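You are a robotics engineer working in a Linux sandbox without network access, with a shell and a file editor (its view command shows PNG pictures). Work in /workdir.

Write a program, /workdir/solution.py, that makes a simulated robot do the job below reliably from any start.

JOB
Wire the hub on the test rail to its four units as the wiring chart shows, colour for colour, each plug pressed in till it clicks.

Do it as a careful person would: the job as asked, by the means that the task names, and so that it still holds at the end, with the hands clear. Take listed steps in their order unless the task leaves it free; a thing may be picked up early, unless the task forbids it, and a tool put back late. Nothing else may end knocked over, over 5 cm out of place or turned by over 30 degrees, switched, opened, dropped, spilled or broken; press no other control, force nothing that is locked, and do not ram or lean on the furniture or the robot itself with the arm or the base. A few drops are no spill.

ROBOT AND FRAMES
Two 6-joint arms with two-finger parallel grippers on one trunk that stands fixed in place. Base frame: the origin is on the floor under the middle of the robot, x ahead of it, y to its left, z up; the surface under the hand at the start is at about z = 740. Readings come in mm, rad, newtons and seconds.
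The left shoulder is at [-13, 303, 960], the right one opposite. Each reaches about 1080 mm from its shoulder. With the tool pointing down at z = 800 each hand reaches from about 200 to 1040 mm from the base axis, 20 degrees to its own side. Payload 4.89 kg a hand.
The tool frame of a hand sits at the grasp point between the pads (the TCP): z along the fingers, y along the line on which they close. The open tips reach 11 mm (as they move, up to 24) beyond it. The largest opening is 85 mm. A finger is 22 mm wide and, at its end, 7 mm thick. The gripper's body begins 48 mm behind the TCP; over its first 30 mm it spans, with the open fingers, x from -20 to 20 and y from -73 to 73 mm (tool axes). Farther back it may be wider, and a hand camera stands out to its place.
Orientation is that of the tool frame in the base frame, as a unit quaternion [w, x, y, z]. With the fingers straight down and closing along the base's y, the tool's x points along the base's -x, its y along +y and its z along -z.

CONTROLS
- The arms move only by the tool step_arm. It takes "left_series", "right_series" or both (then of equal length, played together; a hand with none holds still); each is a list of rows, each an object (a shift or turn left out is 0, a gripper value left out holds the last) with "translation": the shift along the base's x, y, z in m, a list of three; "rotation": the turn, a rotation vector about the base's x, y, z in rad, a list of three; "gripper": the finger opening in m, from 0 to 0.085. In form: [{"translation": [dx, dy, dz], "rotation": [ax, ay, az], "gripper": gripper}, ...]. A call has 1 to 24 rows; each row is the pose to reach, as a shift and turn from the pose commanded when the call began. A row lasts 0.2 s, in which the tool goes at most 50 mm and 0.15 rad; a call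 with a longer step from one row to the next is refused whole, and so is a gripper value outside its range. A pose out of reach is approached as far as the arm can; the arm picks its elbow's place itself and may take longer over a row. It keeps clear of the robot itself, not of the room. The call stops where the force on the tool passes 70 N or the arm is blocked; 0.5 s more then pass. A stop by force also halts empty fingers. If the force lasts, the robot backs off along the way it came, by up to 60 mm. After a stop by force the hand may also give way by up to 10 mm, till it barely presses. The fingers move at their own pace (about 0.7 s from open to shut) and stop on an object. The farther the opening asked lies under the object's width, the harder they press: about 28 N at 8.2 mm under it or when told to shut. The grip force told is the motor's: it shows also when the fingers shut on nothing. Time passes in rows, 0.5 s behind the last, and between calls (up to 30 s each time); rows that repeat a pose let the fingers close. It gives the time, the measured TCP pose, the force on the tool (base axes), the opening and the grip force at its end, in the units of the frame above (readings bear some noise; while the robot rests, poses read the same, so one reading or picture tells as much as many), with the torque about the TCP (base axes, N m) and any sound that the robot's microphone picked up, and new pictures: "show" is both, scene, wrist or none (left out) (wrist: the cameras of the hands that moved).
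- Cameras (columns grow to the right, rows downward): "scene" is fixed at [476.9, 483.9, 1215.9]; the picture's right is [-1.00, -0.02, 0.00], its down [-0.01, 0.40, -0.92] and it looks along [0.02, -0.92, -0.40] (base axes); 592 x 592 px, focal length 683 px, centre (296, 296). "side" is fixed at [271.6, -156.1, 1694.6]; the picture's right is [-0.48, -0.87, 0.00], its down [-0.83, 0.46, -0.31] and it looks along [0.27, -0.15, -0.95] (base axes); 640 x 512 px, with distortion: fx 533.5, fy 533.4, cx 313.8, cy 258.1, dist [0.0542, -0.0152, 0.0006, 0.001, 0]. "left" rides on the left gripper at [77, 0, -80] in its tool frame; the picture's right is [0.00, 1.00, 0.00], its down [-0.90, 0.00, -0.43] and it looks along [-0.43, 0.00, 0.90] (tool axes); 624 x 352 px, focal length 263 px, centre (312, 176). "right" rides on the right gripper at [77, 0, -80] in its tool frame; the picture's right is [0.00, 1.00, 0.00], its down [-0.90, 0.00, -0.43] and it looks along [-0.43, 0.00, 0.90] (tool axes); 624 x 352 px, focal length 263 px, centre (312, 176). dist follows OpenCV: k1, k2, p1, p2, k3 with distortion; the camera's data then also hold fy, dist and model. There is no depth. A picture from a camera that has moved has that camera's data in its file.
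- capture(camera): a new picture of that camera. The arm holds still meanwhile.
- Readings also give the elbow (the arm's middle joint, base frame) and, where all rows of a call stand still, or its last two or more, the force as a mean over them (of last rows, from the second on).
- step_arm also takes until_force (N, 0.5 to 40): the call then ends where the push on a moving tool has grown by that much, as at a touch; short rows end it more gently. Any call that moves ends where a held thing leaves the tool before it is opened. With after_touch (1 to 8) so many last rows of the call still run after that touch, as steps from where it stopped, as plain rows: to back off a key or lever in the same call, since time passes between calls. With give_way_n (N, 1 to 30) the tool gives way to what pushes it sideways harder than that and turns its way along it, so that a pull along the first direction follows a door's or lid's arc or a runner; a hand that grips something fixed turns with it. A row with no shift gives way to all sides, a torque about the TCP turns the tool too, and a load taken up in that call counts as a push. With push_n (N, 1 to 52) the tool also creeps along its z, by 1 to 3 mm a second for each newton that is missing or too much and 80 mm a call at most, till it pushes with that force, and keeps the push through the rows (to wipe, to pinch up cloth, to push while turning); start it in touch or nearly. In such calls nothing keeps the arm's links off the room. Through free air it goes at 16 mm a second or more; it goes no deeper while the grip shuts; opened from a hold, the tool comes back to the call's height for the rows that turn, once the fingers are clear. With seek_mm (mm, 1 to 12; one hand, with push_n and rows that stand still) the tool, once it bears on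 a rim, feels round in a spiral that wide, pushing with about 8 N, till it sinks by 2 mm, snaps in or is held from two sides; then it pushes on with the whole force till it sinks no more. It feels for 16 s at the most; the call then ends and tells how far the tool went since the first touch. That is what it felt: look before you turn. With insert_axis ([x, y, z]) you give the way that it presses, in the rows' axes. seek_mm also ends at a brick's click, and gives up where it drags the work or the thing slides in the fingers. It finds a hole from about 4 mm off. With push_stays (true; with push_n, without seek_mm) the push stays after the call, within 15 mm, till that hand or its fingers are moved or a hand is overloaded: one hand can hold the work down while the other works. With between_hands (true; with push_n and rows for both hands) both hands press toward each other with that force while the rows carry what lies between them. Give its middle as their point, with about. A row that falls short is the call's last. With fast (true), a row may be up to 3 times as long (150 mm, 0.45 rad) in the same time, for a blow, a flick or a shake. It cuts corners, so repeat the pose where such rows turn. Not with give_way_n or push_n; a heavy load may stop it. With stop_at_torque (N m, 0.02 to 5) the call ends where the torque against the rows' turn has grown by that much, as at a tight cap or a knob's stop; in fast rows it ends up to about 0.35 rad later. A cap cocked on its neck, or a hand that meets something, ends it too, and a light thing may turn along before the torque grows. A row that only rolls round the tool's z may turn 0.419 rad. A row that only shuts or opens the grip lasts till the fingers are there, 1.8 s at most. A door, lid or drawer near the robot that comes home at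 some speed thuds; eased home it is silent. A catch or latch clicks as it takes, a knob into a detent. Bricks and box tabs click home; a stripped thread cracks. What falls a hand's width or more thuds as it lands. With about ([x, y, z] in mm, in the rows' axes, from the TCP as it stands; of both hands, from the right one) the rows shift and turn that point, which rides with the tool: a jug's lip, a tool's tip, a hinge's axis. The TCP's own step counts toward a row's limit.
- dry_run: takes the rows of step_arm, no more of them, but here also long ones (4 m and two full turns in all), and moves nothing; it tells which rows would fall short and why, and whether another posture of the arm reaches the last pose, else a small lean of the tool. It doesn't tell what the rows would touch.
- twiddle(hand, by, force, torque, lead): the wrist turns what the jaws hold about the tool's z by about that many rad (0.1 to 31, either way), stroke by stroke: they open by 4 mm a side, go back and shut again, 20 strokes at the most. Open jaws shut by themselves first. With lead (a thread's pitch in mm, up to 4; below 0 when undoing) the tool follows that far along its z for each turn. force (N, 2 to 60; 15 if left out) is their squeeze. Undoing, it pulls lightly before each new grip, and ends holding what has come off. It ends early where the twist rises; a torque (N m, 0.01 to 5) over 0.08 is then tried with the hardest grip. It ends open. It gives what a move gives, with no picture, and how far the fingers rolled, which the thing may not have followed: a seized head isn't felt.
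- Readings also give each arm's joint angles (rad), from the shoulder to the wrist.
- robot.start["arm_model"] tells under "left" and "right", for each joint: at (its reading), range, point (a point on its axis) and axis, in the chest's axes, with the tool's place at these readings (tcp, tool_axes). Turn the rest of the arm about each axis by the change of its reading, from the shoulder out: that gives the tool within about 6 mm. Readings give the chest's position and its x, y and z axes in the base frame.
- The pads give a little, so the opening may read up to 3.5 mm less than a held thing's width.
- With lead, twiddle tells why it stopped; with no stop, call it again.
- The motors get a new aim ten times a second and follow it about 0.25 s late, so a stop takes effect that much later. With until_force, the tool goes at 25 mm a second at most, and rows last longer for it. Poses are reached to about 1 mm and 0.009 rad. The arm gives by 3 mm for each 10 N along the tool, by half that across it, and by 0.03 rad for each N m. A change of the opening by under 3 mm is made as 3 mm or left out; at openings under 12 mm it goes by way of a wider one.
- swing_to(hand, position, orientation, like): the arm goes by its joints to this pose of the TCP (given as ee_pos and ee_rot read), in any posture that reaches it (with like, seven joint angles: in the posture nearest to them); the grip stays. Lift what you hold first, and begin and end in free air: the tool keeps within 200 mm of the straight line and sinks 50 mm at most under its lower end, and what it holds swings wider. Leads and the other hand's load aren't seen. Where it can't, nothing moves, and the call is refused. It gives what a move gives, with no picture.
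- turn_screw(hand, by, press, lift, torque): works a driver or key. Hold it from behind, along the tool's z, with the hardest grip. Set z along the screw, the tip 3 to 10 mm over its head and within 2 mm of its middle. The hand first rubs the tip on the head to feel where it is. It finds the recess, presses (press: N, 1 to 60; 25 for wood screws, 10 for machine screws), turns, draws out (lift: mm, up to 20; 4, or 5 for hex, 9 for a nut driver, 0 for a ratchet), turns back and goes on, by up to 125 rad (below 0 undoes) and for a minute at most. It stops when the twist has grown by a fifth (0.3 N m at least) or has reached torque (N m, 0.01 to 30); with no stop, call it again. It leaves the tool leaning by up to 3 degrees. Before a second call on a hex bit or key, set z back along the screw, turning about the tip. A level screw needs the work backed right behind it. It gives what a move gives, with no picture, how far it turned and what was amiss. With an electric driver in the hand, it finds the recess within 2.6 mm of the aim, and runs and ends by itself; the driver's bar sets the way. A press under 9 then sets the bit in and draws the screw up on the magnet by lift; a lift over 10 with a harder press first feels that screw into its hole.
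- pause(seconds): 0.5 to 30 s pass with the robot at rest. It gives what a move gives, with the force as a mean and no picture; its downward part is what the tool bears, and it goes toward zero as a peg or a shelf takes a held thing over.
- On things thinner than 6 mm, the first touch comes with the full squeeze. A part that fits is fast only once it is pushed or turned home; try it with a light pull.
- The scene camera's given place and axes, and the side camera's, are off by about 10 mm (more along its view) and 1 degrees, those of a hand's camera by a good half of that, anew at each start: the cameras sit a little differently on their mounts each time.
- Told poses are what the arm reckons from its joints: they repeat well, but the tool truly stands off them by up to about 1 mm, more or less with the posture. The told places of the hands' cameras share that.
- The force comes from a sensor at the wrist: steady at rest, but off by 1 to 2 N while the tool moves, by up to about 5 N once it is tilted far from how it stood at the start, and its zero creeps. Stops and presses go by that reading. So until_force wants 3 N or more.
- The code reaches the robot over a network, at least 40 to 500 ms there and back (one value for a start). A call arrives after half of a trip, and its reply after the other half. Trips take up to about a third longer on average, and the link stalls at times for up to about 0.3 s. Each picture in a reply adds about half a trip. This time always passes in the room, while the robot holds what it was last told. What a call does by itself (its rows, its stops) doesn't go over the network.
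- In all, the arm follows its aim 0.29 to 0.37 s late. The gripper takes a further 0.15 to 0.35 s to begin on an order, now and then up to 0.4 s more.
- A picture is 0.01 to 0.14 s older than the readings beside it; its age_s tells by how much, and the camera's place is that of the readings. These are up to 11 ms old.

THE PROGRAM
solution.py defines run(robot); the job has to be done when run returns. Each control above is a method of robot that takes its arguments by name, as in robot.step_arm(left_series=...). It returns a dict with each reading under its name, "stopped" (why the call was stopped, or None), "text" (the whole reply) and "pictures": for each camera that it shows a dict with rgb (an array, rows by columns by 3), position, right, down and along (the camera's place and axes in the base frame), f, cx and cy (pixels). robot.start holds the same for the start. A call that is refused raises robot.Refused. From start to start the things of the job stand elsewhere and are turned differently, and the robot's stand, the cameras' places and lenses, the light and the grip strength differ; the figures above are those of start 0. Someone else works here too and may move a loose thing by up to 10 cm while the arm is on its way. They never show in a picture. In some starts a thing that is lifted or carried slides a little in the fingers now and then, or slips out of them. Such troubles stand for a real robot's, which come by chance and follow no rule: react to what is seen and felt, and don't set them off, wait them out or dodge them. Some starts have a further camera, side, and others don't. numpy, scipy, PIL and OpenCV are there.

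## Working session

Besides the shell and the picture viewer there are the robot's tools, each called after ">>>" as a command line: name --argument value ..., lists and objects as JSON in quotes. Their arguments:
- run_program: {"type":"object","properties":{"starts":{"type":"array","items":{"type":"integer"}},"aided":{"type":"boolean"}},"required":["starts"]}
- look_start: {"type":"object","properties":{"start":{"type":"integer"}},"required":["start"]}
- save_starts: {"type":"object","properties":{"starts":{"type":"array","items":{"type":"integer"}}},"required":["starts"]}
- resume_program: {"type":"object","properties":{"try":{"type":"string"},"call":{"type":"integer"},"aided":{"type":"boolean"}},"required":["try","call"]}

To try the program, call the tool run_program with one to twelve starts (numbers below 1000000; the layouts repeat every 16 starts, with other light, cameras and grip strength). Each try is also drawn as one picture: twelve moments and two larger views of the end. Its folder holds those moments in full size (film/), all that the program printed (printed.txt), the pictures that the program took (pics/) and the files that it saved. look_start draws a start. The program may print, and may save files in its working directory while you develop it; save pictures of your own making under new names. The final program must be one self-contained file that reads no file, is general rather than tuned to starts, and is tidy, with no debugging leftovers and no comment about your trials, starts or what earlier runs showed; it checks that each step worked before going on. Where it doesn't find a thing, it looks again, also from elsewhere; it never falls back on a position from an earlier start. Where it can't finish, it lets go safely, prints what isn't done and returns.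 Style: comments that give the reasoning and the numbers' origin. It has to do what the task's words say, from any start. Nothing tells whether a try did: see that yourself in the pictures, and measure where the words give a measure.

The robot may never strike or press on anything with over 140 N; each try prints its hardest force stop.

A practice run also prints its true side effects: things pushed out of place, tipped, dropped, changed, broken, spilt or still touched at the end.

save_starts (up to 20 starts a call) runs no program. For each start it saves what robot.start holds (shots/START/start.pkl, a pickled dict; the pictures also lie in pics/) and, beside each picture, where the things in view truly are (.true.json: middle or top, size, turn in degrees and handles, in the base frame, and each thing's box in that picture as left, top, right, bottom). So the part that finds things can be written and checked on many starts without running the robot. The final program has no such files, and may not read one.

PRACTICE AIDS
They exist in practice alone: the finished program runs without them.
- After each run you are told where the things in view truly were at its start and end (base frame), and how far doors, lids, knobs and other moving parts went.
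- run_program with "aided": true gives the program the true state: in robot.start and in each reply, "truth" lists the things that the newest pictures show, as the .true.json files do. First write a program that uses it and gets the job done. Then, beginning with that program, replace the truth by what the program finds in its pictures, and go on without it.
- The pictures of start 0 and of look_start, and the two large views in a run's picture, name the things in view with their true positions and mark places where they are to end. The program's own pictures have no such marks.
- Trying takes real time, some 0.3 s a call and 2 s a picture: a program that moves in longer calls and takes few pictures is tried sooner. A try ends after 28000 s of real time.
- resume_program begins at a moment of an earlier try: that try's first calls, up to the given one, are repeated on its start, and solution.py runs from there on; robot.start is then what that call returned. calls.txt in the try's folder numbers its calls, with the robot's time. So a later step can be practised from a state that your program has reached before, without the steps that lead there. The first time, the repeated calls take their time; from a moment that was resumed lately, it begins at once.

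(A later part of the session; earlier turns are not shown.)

```bash
cd /workdir && tail -16 runs/039_start150/log.txt | cut -c1-200; echo; grep -B6 -A8 'SHORT' runs/039_start134/log.txt | cut -c1-200 | head -40; echo; grep -n "cannot" runs/039_start150/log.txt | cut -c1-260 | head -20
```

```text
 >put_down 847 <-33.3,-194.5,99.5|-1,-1,-12> <-201.6,-75.3,99.1|7,2,-16>
    call 851 t 2176.30 <-202.7,-74.7,30.1|6,2,-15> w 15.00 F [-1.5, 0.1, 2.0]  11 : the force on the tool changed by as mu 
SURVEY call 862 looks 279 t 2198.80 cpu 3 seated 6  
   [b [<-178.8,-49.6,7.9|40,-1,81> <-220.4,-170.7,10.0|-82,7,75>]]
 >wire 862  blue <-178.8,-49.6,7.9|40,-1,81> TELEMETRY G(1.8 <-171.6,-43.5,26.2|40,-36,-0> EDGE)
    call 870 t 2218.30 <-172.4,-43.7,25.6|40,-35,-0> w 9.90 F [-2.0, 3.1, 4.2]  
  =pick_plug 870 <-2.7,2.0,19.6|-180,-30,-102>
 >regrip 870  blue TELEMETRY <-2.7,0.0,19.6|0,30,0> <-90.0,-50.0,100.0|0,-0,0>
    call L 874 t 2238.30 <-139.1,-50.4,108.6|-0,45,0> w 2.70 F [-0.5, 0.7, 1.7]  
 >take_over 877  blue TELEMETRY <-90.0,-50.0,160.0|0,-0,25>
    call 888 t 2267.50 <-101.0,-39.7,182.1|11,6,-31> w 0.00 F [-2.0, 0.4, 0.8]  2 : the held thing left the tool; the comma 
  =pick_plug 888 None
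    call L 894 t 2285.70 <-239.0,99.6,253.0|-0,35,-0> w 22.80 F [-0.2, -0.2, 0.4] SHORT 
    call L 895 t 2286.80 <-238.9,99.5,252.8|-0,35,0> w 22.80 F [0.2, -0.2, 0.4] SHORT 
 >put_down 895
END real 1433.23 MB 448 grip [35.60]

  =press 696 miss -5.7:2 -5.8:7 -5.7:10 -5.6:15 yz [0.5, 1.5] [-0.9, 2.0] w 15.60
  =line_up 698 [<-5.3,-0.1,25.6|-0,1,13> <-13.5,-56.6,78.6|0,1,13>]
  =press 706 miss -5.5:7 -5.4:11 -5.3:17 yz [0.5, 1.2] [-1.2, 3.4] w 15.60
  =line_up 710 [<-5.3,0.2,25.4|0,2,6> <-13.4,-54.0,79.0|0,0,6>]
  =press 718 miss -5.7:2 -5.5:6 -5.4:10 -5.3:16 yz [0.0, 1.4] [-1.1, 3.6] w 15.10
 >put_down 719 <-32.5,-56.7,99.9|0,0,6> <-227.4,-99.4,96.5|93,0,-32>
    call 724 t 1708.30 <-235.1,-99.2,42.9|92,0,-31> w 23.10 F [-1.3, -0.8, -0.2] SHORT 
    call 725 t 1709.80 <-235.2,-98.9,44.2|92,0,-31> w 49.90 F [-1.6, -0.6, -0.3] SHORT 
    call 726 t 1710.70 <-235.2,-98.9,44.1|92,0,-31> w 49.90 F [-1.4, -0.4, -0.3] SHORT 
SURVEY call 733 looks 227 t 1727.20 cpu 2 seated 7  
   [b [<-209.3,-93.4,8.5|107,-1,-47>]]
 >wire 733  blue <-209.3,-93.4,8.5|107,-1,-47> HUB 4 G(2.9 <-202.2,-81.4,31.5|123,-32,29> EDGE)
  =pick_plug 737 None
SURVEY call 748 looks 235 t 1761.80 cpu 2 seated 7  
   [b [<-209.3,-93.6,8.5|107,-0,-46>]]
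 >free_plug 748  blue <-209.3,-93.6,8.5|107,-0,-46>
 >drag 749 G(0.7 <-195.3,-137.5,26.3|-70,15,0>)

39:  =cannot 169 [<-286.4,-9.4,122.6|-170,2,20> <-284.5,-43.2,29.6|-170,2,20> <-284.5,-43.2,98.4|-170,2,20> <-96.9,143.0,99.5|0,2,0> <-34.3,205.0,99.9|0,2,0> <-34.3,205.0,78.1|0,2,0>]
42:  =cannot 170 [<-310.6,-58.8,120.8|13,30,0> <-257.5,-47.0,26.6|13,30,0> <-183.1,-41.3,26.6|63,30,0> <-210.8,-94.6,130.8|63,30,0>]
43:  =cannot 171 [<-310.6,-58.8,120.8|13,30,0> <-257.5,-47.0,26.6|13,30,0> <-153.1,-11.3,26.6|63,30,0> <-180.8,-64.6,130.8|63,30,0>]
44:  =cannot 172 [<-310.6,-58.8,120.8|13,30,0> <-257.5,-47.0,26.6|13,30,0> <-153.1,3.7,26.6|63,30,0> <-180.8,-49.6,130.8|63,30,0>]
45:  =cannot 173 [<-310.6,-58.8,120.8|13,30,0> <-257.5,-47.0,26.6|13,30,0> <-138.1,-26.3,26.6|63,30,0> <-165.8,-79.6,130.8|63,30,0>]
46:  =cannot 174 [<-310.6,-58.8,120.8|13,30,0> <-257.5,-47.0,26.6|13,30,0> <-138.1,-41.3,26.6|63,30,0> <-165.8,-94.6,130.8|63,30,0>]
47:  =cannot 175 [<-310.6,-58.8,120.8|13,30,0> <-257.5,-47.0,26.6|13,30,0> <-138.1,18.7,26.6|63,30,0> <-165.8,-34.6,130.8|63,30,0>]
48:  =cannot 176 [<-310.6,-58.8,120.8|13,30,0> <-257.5,-47.0,26.6|13,30,0> <-123.1,-26.3,26.6|63,30,0> <-150.8,-79.6,130.8|63,30,0>]
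49:  =cannot 177 [<-310.6,-58.8,120.8|13,30,0> <-257.5,-47.0,26.6|13,30,0> <-123.1,3.7,26.6|63,30,0> <-150.8,-49.6,130.8|63,30,0>]
52:  =cannot 178 [<-286.4,-9.4,122.6|-170,2,20> <-284.5,-43.2,29.6|-170,2,20> <-284.5,-43.2,98.4|-170,2,20> <-96.9,143.0,99.5|0,2,0> <-34.3,205.0,99.9|0,2,0> <-34.3,205.0,78.1|0,2,0>]
86:  =cannot 317 [<-357.9,76.5,120.8|-31,30,-0> <-311.3,48.4,26.6|-31,30,-0> <-332.1,-104.2,26.6|-59,30,0> <-362.7,-52.4,130.8|-59,30,0>]
109:  =cannot 405 [<-313.8,158.5,120.8|59,30,0> <-285.6,205.0,26.6|59,30,0> <-332.5,107.6,26.6|70,30,0> <-352.7,50.9,130.8|70,30,0>]
120:  =cannot 445 [<-239.7,114.3,119.1|-155,28,26> <-261.6,51.0,31.6|-155,28,26> <-261.6,51.0,100.0|-155,28,26> <-98.8,25.5,101.2|0,32,0> <-44.5,17.0,101.6|0,32,0> <-44.5,17.0,79.8|0,32,0>]
149:  =cannot 550 [<-326.5,-164.9,112.0|168,-60,0> <-174.7,-198.1,21.9|168,-60,0> <-80.7,-50.0,116.5|0,-35,0>]
```

```bash
cd /workdir && grep -E "SURVEY|^   \[|^ >[wfl]" runs/039_start198/log.txt | sed 's/ t [0-9.]* cpu.*seated/ s/' | tail -n +32 | cut -c1-150 | paste -sd' ' | sed 's/SURVEY/\n/g' | cut -c1-260
```

```text
   [y [<-159.3,247.7,5.0|69,-0,0>]] [b [<-119.0,138.2,5.0|-8,-0,0> <-123.6,124.9,8.9|-9,-1,-81>]]  >wire 333  yellow <-159.3,247.7,5.0|69,-0,0> HUB 3 G(0.1 <-162.0,240.8,24.7|69,2,0>) 
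 call 367 looks 123 s 6      [b [<-95.5,94.5,6.7|55,-8,-1> <-84.0,77.9,8.9|40,-4,-76>]]  >free_plug 367  blue <-84.0,77.9,8.9|40,-4,-76> 
 call 384 looks 130 s 6      [b [<-95.6,94.5,6.5|55,-9,-1> <-84.1,77.8,8.9|40,-4,-76>]]  >lay_anew 384  blue 
 call 392 looks 137 s 6      [b [<-95.5,94.5,6.9|55,-8,-1> <-84.0,78.0,9.1|40,-4,-76>]] 
 call 412 looks 144 s 6      [b [<-168.6,47.8,6.6|15,-6,-1> <-170.4,33.0,8.4|-2,-1,89>]]  >free_plug 412  blue <-168.6,47.8,6.6|15,-6,-1> 
 call 432 looks 151 s 6      [b [<-171.8,24.2,6.1|21,-6,-3> <-172.5,5.7,7.8|-3,-2,-89>]]  >free_plug 432  blue <-171.8,24.2,6.1|21,-6,-3> 
 call 452 looks 158 s 6      [b [<-184.6,62.5,6.4|19,-6,-2> <-186.5,41.8,8.5|-9,-1,90>]]  >wire 452  blue <-186.5,41.8,8.5|-9,-1,90> HUB 4 G(5.6 <-178.5,30.0,31.4|7,-33,29> EDGE) 
 call 479 looks 166 s 6      [b [<-187.0,97.3,5.0|67,-0,0> <-138.8,7.7,8.1|-3,-1,90>]]  >wire 480  blue <-187.0,97.3,5.0|67,-0,0> HUB 4 G(0.1 <-189.8,90.5,24.7|67,2,0>) 
 call 514 looks 175 s 7      [b [<-91.2,-134.4,10.2|-62,-6,-32>]]  >free_plug 514  blue <-91.2,-134.4,10.2|-62,-6,-32> 
 call 533 looks 182 s 7      [b [<-155.1,-135.8,10.0|-90,-4,-67>]]  >free_plug 533  blue <-155.1,-135.8,10.0|-90,-4,-67> 
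 call 552 looks 189 s 7      [b [<-221.8,-114.2,9.2|-101,0,-71>]]  >lay_anew 552  blue 
 call 583 looks 197 s 6 LOST     [b [<-187.5,180.3,7.0|-14,-12,-1> <-282.3,135.3,8.6|-34,-1,-77>]]  >wire 583  blue <-282.3,135.3,8.6|-34,-1,-77> TELEMETRY G(1.8 <-274.3,130.0,26.2|-34,-36,0> EDGE) 
 call 611 looks 211 s 6      [b [<-145.9,166.2,5.0|3,-0,0> <-239.5,104.9,12.2|-33,-26,-84>]]  >free_plug 611  blue <-239.5,104.9,12.2|-33,-26,-84> 
 call 630 looks 218 s 6      [b [<-145.7,165.5,5.0|2,-0,0> <-224.8,106.5,12.3|-29,-26,-90>]]  >free_plug 630  blue <-224.8,106.5,12.3|-29,-26,-90> 
 call 649 looks 225 s 6      [b [<-141.0,178.0,5.0|13,-0,0> <-195.3,93.5,12.0|-16,-28,90>]]  >wire 649  blue <-141.0,178.0,5.0|13,-0,0> HUB 4 G(0.1 <-148.2,176.3,24.7|13,2,-0>) 
 call 683 looks 234 s 7      [b [<-140.9,-100.2,13.9|-68,-35,-51>]]  >free_plug 683  blue <-140.9,-100.2,13.9|-68,-35,-51> 
 call 702 looks 241 s 7      [b [<-133.2,-88.1,13.3|-56,-35,-41>]]  >free_plug 702  blue <-133.2,-88.1,13.3|-56,-35,-41> 
 call 721 looks 248 s 7      [b [<-138.6,-76.1,13.3|-65,-36,-42>]]  >lay_anew 721  blue 
 call 752 looks 256 s 6 LOST     [b [<-187.3,180.4,7.4|-24,-2,-27> <-290.9,160.7,11.4|-48,-27,-81>]]  >free_plug 752  blue <-187.3,180.4,7.4|-24,-2,-27> 
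 call 772 looks 269 s 6      [b [<-187.2,151.7,7.8|-31,-1,-23> <-284.2,154.2,11.4|-49,-26,-81>]]  >free_plug 772  blue <-187.2,151.7,7.8|-31,-1,-23> 
 call 792 looks 276 s 6      [b [<-188.7,106.9,7.7|-41,-1,-20> <-281.5,130.6,11.3|-56,-26,-81>]]  >wire 792  blue <-188.7,106.9,7.7|-41,-1,-20> HUB 4 G(0.3 <-188.7,117.4,29.4|-40,1,-20>) 
 call 825 looks 285 s 7      [b [<-140.2,-95.1,12.6|-58,-35,-29>]]  >free_plug 825  blue <-140.2,-95.1,12.6|-58,-35,-29> 
 call 844 looks 292 s 7      [b [<-141.0,-84.3,12.0|-52,-33,-16>]]  >free_plug 844  blue <-141.0,-84.3,12.0|-52,-33,-16> 
 call 863 looks 299 s 7      [b [<-136.3,-93.7,12.2|-47,-33,-20>]]  >lay_anew 863  blue
```

```bash
cd /workdir; ls; wc -l src/*.py; cat build.sh
```

```text
build.sh
common.py
dev.py
e0.npy
ed.py
ev.py
final.py
fl.sh
keep
lg.sh
lib0.py
map.py
mkrec.py
off.py
pics
runs
shots
sm.py
solution.py
src
st.py
start0
t1.py
t10.py
t11.py
t12.py
t13.py
t14.py
t15.py
t16.py
t17.py
t18.py
t19.py
t2.py
t20.py
t21.py
t22.py
t23.py
t24.py
t25.py
t3.py
t30.py
t31.py
t32.py
t33.py
t4.py
t40.py
t41.py
t42.py
t43.py
t44.py
t45.py
t5.py
t50.py
t51.py
t52.py
t6.py
t7.py
t8.py
t9.py
tidy1.py
top.py
v
x10.py
x11.py
x3.py
x4.py
x5.py
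x6.py
x7.py
x8.py
x9.py
xs.py
   93 src/a_base.py
   85 src/b_hand.py
   49 src/c_view.py
   31 src/collect.py
  107 src/d_rail.py
  174 src/e_leads.py
  108 src/f_fit.py
   32 src/g_chart.py
  123 src/h_scene.py
  301 src/i_plan.py
  492 src/j_job.py
    8 src/x0.py
   35 src/x1.py
   34 src/x2.py
 1672 total
#!/bin/bash
cd /workdir; cat src/[a-p]_*.py > final.py; if [ "$1" = final ]; then cp final.py solution.py; else cat final.py dev.py $1 > solution.py; fi; python -m pyflakes final.py 2>/dev/null; python -c "import ast;ast.parse(open('solution.py').read())"
```

```bash
cd /workdir; cat src/a_base.py src/b_hand.py src/c_view.py src/d_rail.py
```

```text
"""Wire the hub on the test rail to its four units, as the chart behind the rail shows.

The right arm does the job with its hand camera. It first finds the rail by its eight sockets,
which also calibrates the camera, and reads the chart. Then it works in rounds: look the bench
over, do one thing, look again. That one thing is to draw a lead out of the way by its cable, or
to take a plug, line it up before its socket and press it in till the latch clicks. Every round
sees anew which plugs are home, so whatever has slipped, moved or come out is simply done again.
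"""
import itertools
from collections import Counter, namedtuple
from functools import cached_property

import cv2
import numpy as np
from scipy import ndimage
from scipy.optimize import isotonic_regression, least_squares
from scipy.sparse.csgraph import dijkstra
from scipy.spatial import cKDTree, distance_matrix
from scipy.spatial.transform import Rotation

# ---------------------------------------------------------------------------------------------
# The things of the job. Lengths are in mm, measured in calibrated hand-camera pictures.
# ---------------------------------------------------------------------------------------------

# Where each socket sits along the rail, from the hub's middle, positive to the robot's left.
SOCKETS = {"RECEIVER": 205.0, "AIRSPEED": 125.0, "HUB 1": 51.0, "HUB 2": 17.0,
           "HUB 3": -17.0, "HUB 4": -51.0, "COMPASS": -125.0, "TELEMETRY": -205.0}
COLOURS = ("red", "yellow", "green", "blue")
LEAD_LENGTH = 350.0         # from one plug's middle to the other's
SOCKET_HEIGHT = 54.2        # a socket's middle above the bench
BENCH_GUESS = 740.0         # given with the task; the calibration measures it anew

# A wall runs along the bench's right edge, 330 mm from the hub's middle. The right forearm ends
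# 175 mm to the right of the wrist's middle, which lies 242 mm behind the TCP (the arm's model).
WALL = -330.0
WRIST_LIMIT = WALL + 175.0
WRIST = np.array([0.0, 0.0, -242.0])

UP = np.array([0.0, 0.0, 1.0])
TOOL_DOWN = np.diag([-1.0, 1.0, -1.0])      # fingers down, closing along y, camera behind


def turn(yaw=0.0, pitch=0.0, roll=0.0):
    """Rotation from degrees: about z, then nose (x) up, then about the nose."""
    return Rotation.from_euler("ZYX", [yaw, -pitch, roll], degrees=True).as_matrix()


def angles(rot):
    """The (yaw, pitch, roll) that turn() would take."""
    return Rotation.from_matrix(rot).as_euler("ZYX", degrees=True) * [1, -1, 1]


def heading_of(direction):
    return np.degrees(np.arctan2(direction[1], direction[0]))


def spin(vector):
    return Rotation.from_rotvec(vector).as_matrix()


class Pose:
    """A place and axes (the columns of rot)."""

    def __init__(self, pos, rot):
        self.pos, self.rot = np.array(pos, float), np.array(rot, float)

    def __matmul__(self, other):
        return Pose(self.to_world(other.pos), self.rot @ other.rot)

    def inverse(self):
        return Pose(-self.pos @ self.rot, self.rot.T)

    def to_world(self, points):
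        return np.asarray(points) @ self.rot.T + self.pos

    def to_local(self, points):
        return (np.asarray(points) - self.pos) @ self.rot

    def shifted(self, by):
        return Pose(self.pos + by, self.rot)

    def nudged(self, step):
        """Moved by step[:3] and turned by step[3:], both in its own axes."""
        return self @ Pose(step[:3], spin(step[3:]))

    def towards(self, other, share):
        turned = spin(share * swing_between(self, other)) @ self.rot
        return Pose(self.pos + share * (other.pos - self.pos), turned)


def swing_between(first, second):
    """The rotation vector that turns one pose into the other."""
    return Rotation.from_matrix(second.rot @ first.rot.T).as_rotvec()


# ---------------------------------------------------------------------------------------------
# Moving a hand
# ---------------------------------------------------------------------------------------------

def in_steps(poses, step, swing):
    """The way from the first pose through the others, cut into steps of so many mm and rad."""
    path = []
    for start, end in zip(poses[:-1], poses[1:]):
        way, angle = np.linalg.norm(end.pos - start.pos), np.linalg.norm(swing_between(start, end))
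        count = int(np.ceil(max(1, way / step, angle / swing)))
        path += [start.towards(end, k / count) for k in range(1, count + 1)]
    return path


class Hand:
    """One arm, driven to absolute poses in a frame of our choice. step_arm counts from the
    commanded pose, so that is kept here, apart from the measured one."""

    def __init__(self, robot, side):
        self.robot, self.side = robot, side
        self.reply = robot.start
        self.frame = Pose(np.zeros(3), np.eye(3))
        self.aim = self.pose
        self.wrist_limit = -np.inf  # every row keeps the wrist's y above this
        self.mount = np.zeros(6)    # how the camera truly sits, against its told place

    @property
    def pose(self):
        w, x, y, z = self.reply[self.side + "_ee_rot"]
        rot = Rotation.from_quat([x, y, z, w]).as_matrix()
        return self.frame.inverse() @ Pose(self.reply[self.side + "_ee_pos"], rot)

    @property
    def width(self):
        return self.reply[self.side + "_grip_width"]

    @property
    def force(self):
        reading = self.reply.get(self.side + "_mean force") or self.reply[self.side + "_ft_force"]
        return np.array(reading) @ self.frame.rot

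    @property
    def clicked(self):
        return any(word in str(self.reply.get("heard")) for word in ("snap", "click"))

    def work_in(self, frame):
        self.aim = frame.inverse() @ self.frame @ self.aim
        self.frame = frame

    def rows(self, poses):
        return [{"translation": (self.frame.rot @ (pose.pos - self.aim.pos) / 1000).tolist(),
                 "rotation": (self.frame.rot @ swing_between(self.aim, pose)).tolist()} for pose in poses]

    def can_go(self, *targets):
        """Whether the arm gets through the targets without meeting a joint's end or the trunk."""
        return "fall short" not in self.robot.dry_run(**{self.side + "_series": self.rows(targets)})["text"]

    def move(self, *targets, step=40.0, grip=None, rest=1, show="none", **options):
        """Go straight through the targets, by `step` mm a row at most, and rest for some rows.
        Returns False if the arm stopped or fell short; it then counts from where it is."""
        path = in_steps([self.aim, *targets], step, 0.13)
        path = [p.shifted([0, max(0, self.wrist_limit - p.to_world(WRIST)[1]), 0]) for p in path]
        path = in_steps([self.aim, *path], 49, 0.145)       # a row's limits are 50 mm and 0.15 rad
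        path += [path[-1] if path else self.aim] * rest
        while path:
            part, path = path[:24], path[24:]
            rows = self.rows(part)
            if grip is not None:
                rows[0]["gripper"] = grip / 1000
            self.reply = self.robot.step_arm(**{self.side + "_series": rows},
                                             show="none" if path else show, **options)
            if self.reply["stopped"] or "out of reach" in self.reply["text"]:
                self.aim = self.pose
                return False
            self.aim = part[-1]
        return True

    def look(self, *targets, **options):
        """Go through the targets and take a picture, once the arm (0.37 s late) has settled."""
        self.move(*targets, rest=2, show="wrist", **options)
        if self.side not in self.reply["pictures"]:
            self.move(rest=2, show="wrist")
        return View(self.reply["pictures"][self.side], self.frame, self.mount, self.pose, self.width)


# ---------------------------------------------------------------------------------------------
# Pictures
# ---------------------------------------------------------------------------------------------

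def sample(image, pixels):
    """Bilinear values at an array of (column, row); 0 outside the picture."""
    flat = np.asarray(pixels, np.float32).reshape(-1, 2)
    count = len(flat)
    grid = np.zeros((count // 1024 + 1) * 1024 * 2, np.float32)    # remap takes no longer rows
    grid[:2 * count] = flat.ravel()
    values = cv2.remap(image, grid.reshape(-1, 1024, 2), None, cv2.INTER_LINEAR)
    return values.reshape((-1,) + image.shape[2:])[:count].reshape(np.shape(pixels)[:-1] + image.shape[2:])


class View:
    """One picture of a hand camera, with the camera's corrected pose."""

    def __init__(self, picture, frame, mount, tool, opening):
        self.rgb = np.asarray(picture["rgb"], np.float32)
        self.darkest = self.rgb.min(axis=2)
        u, _, vt = np.linalg.svd(np.array([picture["right"], picture["down"], picture["along"]], float).T)
        self.told = frame.inverse() @ Pose(picture["position"], u @ vt)
        self.camera = self.told.nudged(mount)
        self.focal = float(picture["f"])
        self.centre = np.array([picture["cx"], picture["cy"]]) - 0.5    # pixel middles count from 0
        self.tool, self.opening = tool, opening

    @property
    def pixels(self):
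        rows, columns = self.darkest.shape
        return np.stack(np.meshgrid(np.arange(columns), np.arange(rows)), -1)

    def project(self, points, camera=None):
        local = (camera or self.camera).to_local(points)
        return local[..., :2] / np.maximum(local[..., 2:], 1.0) * self.focal + self.centre

    def outline(self, corners):
        return cv2.convexHull(np.int32(self.project(corners)))

    def rays(self, pixels):
        flat = (np.asarray(pixels, float) - self.centre) / self.focal
        return np.concatenate([flat, np.ones_like(flat[..., :1])], -1) @ self.camera.rot.T

    def on_level(self, pixels, height):
        """Where the pixels' rays meet a level plane."""
        rays = self.rays(pixels)
        return self.camera.pos + rays * (height - self.camera.pos[2]) / np.minimum(rays[..., 2:], -1e-3)


# ---------------------------------------------------------------------------------------------
# The rail. Its frame lies on the bench under the hub's middle, in the plane of the sockets:
# x points into the sockets, y to the left along the rail, z up.
# ---------------------------------------------------------------------------------------------

def socket_point(name):
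    return np.array([0.0, SOCKETS[name], SOCKET_HEIGHT])


def correlate(patch, pattern):
    """Normalised correlation; 4 grey levels are added to the spread so that grain scores low."""
    pattern = pattern - pattern.mean()
    ones = np.ones_like(pattern) / pattern.size
    mean, square, product = (cv2.matchTemplate(a, b, cv2.TM_CCORR) for a, b in
                             ((patch, ones), (patch ** 2, ones), (patch, pattern / pattern.size)))
    return product / (pattern.std() * np.sqrt(np.maximum(square - mean ** 2, 0) + 4.0 ** 2))


def socket_match(view, rail, middle, reach_y, reach_z, per_mm):
    """How much each place of the front plane, within reach of `middle` (rail frame), looks like
    a socket: a light frame of 16 x 11 round a dark slot of 12 x 7. Rows run up, columns left."""
    def grid(half_y, half_z):
        ny, nz = round(half_y * per_mm), round(half_z * per_mm)
        return np.meshgrid(np.arange(-ny, ny + 1) / per_mm, np.arange(-nz, nz + 1) / per_mm)

    y, z = grid(8, 5)
    pattern = cv2.GaussianBlur(np.float32((abs(y) > 6.0) | (abs(z) > 3.5)), (0, 0), 0.5 * per_mm)
    y, z = grid(8 + reach_y, 5 + reach_z)
    pixels = view.project(rail.to_world(middle + np.stack([0 * y, y, z], -1)))
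    # The darkest channel keeps the white frame and dims the units' colours.
    patch = sample(view.darkest, pixels)
    # The rail's black groove fits the frame's level bars too, so the upright bars must also fit.
    band = slice(3 * per_mm, -3 * per_mm)
    return correlate(patch, pattern) * np.clip(correlate(patch[band], pattern[band]) / 0.6, 0, 1)


def search_rail(view, guess, reach_x, reach_y, yaws, heights):
    """The rail pose near `guess` whose eight sockets fit one picture best, and the mean match."""
    xs = np.arange(-reach_x, reach_x + 1, 1.5)
    span = reach_y + 260
    scores = [socket_match(view, guess, np.array([x, 0, SOCKET_HEIGHT]), span, 0, 2)[0] for x in xs]
    scores = ndimage.maximum_filter(np.clip(np.float32(scores), 0, 1), (1, 3))
    eye = guess.to_local(view.camera.pos)
    best = (-1.0, guess)
    for yaw, height in itertools.product(yaws, heights):
        # Sockets at another height show on this plane as a row that is scaled about the camera.
        scale = (eye[2] - SOCKET_HEIGHT) / (eye[2] - SOCKET_HEIGHT - height)
        total = 0
        for along in SOCKETS.values():
            dx, dy, _ = scale * along * turn(yaw)[:, 1]
            shift = np.float32([[1, 0, -2 * dy], [0, 1, -dx / 1.5]])
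            total += cv2.warpAffine(scores, shift, scores.shape[::-1])
        row, column = np.unravel_index(np.argmax(total), total.shape)
        if total.max() / 8 > best[0]:
            middle = eye[:2] + (np.array([xs[row], column / 2 - span]) - eye[:2]) / scale
            best = (total.max() / 8, guess @ Pose([*middle, height], turn(yaw)))
    return best[1], best[0]


def spot_socket(view, rail, name, reach):
    """A socket's middle as this picture shows it (rail frame), or None if it isn't plain."""
    per_mm = 4
    match = socket_match(view, rail, socket_point(name), reach, reach, per_mm)
    row, column = np.unravel_index(np.argmax(match), match.shape)
    if match.max() < 0.65 or not (0 < row < match.shape[0] - 1 and 0 < column < match.shape[1] - 1):
        return None

    def peak(a, b, c):
        return 0.5 * (a - c) / (a - 2 * b + c - 1e-9)

    dy = column + peak(*match[row, column - 1:column + 2])
    dz = row + peak(*match[row - 1:row + 2, column])
    return socket_point(name) + [0, dy / per_mm - reach, dz / per_mm - reach]


def fit_rail_and_mount(views, rails):
    """Adjust the rail's pose and the camera's mounting together to the sockets in all views.
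    `rails` holds a rough rail pose for each view. Returns rail, mount, sightings, miss in px."""
    rail, unknowns = rails[-1], np.zeros(10)

    def moved(x):
        return rail @ Pose(x[6:9], turn(x[9]))

    for reach in (4, 2):
        seen = []
        for view, rough in zip(views, rails):
            spots = {name: spot_socket(view, rough, name, reach) for name in SOCKETS}
            seen += [(view, socket_point(name), view.project(rough.to_world(spot)))
                     for name, spot in spots.items() if spot is not None]

        def misses(x):
            cameras = {view: view.told.nudged(x[:6]) for view in views}
            pose = moved(x)
            pixels = [view.project(pose.to_world(point), cameras[view]) - pixel
                      for view, point, pixel in seen]
            # The mounting is stated to be off by about 6 mm and 0.01 rad; a sighting by 0.3 px.
            return np.concatenate(pixels + [0.3 * x[:3] / 6, 0.3 * x[3:6] / 0.01])

        fit = least_squares(misses, unknowns, loss="soft_l1", f_scale=0.4,
                            x_scale=[1, 1, 1, 0.01, 0.01, 0.01, 1, 1, 1, 1])
        unknowns = fit.x
        for view in views:
            view.camera = view.told.nudged(unknowns[:6])
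        rails = [moved(unknowns)] * len(views)
    return moved(unknowns), unknowns[:6], len(seen), float(np.median(abs(fit.fun)))
```

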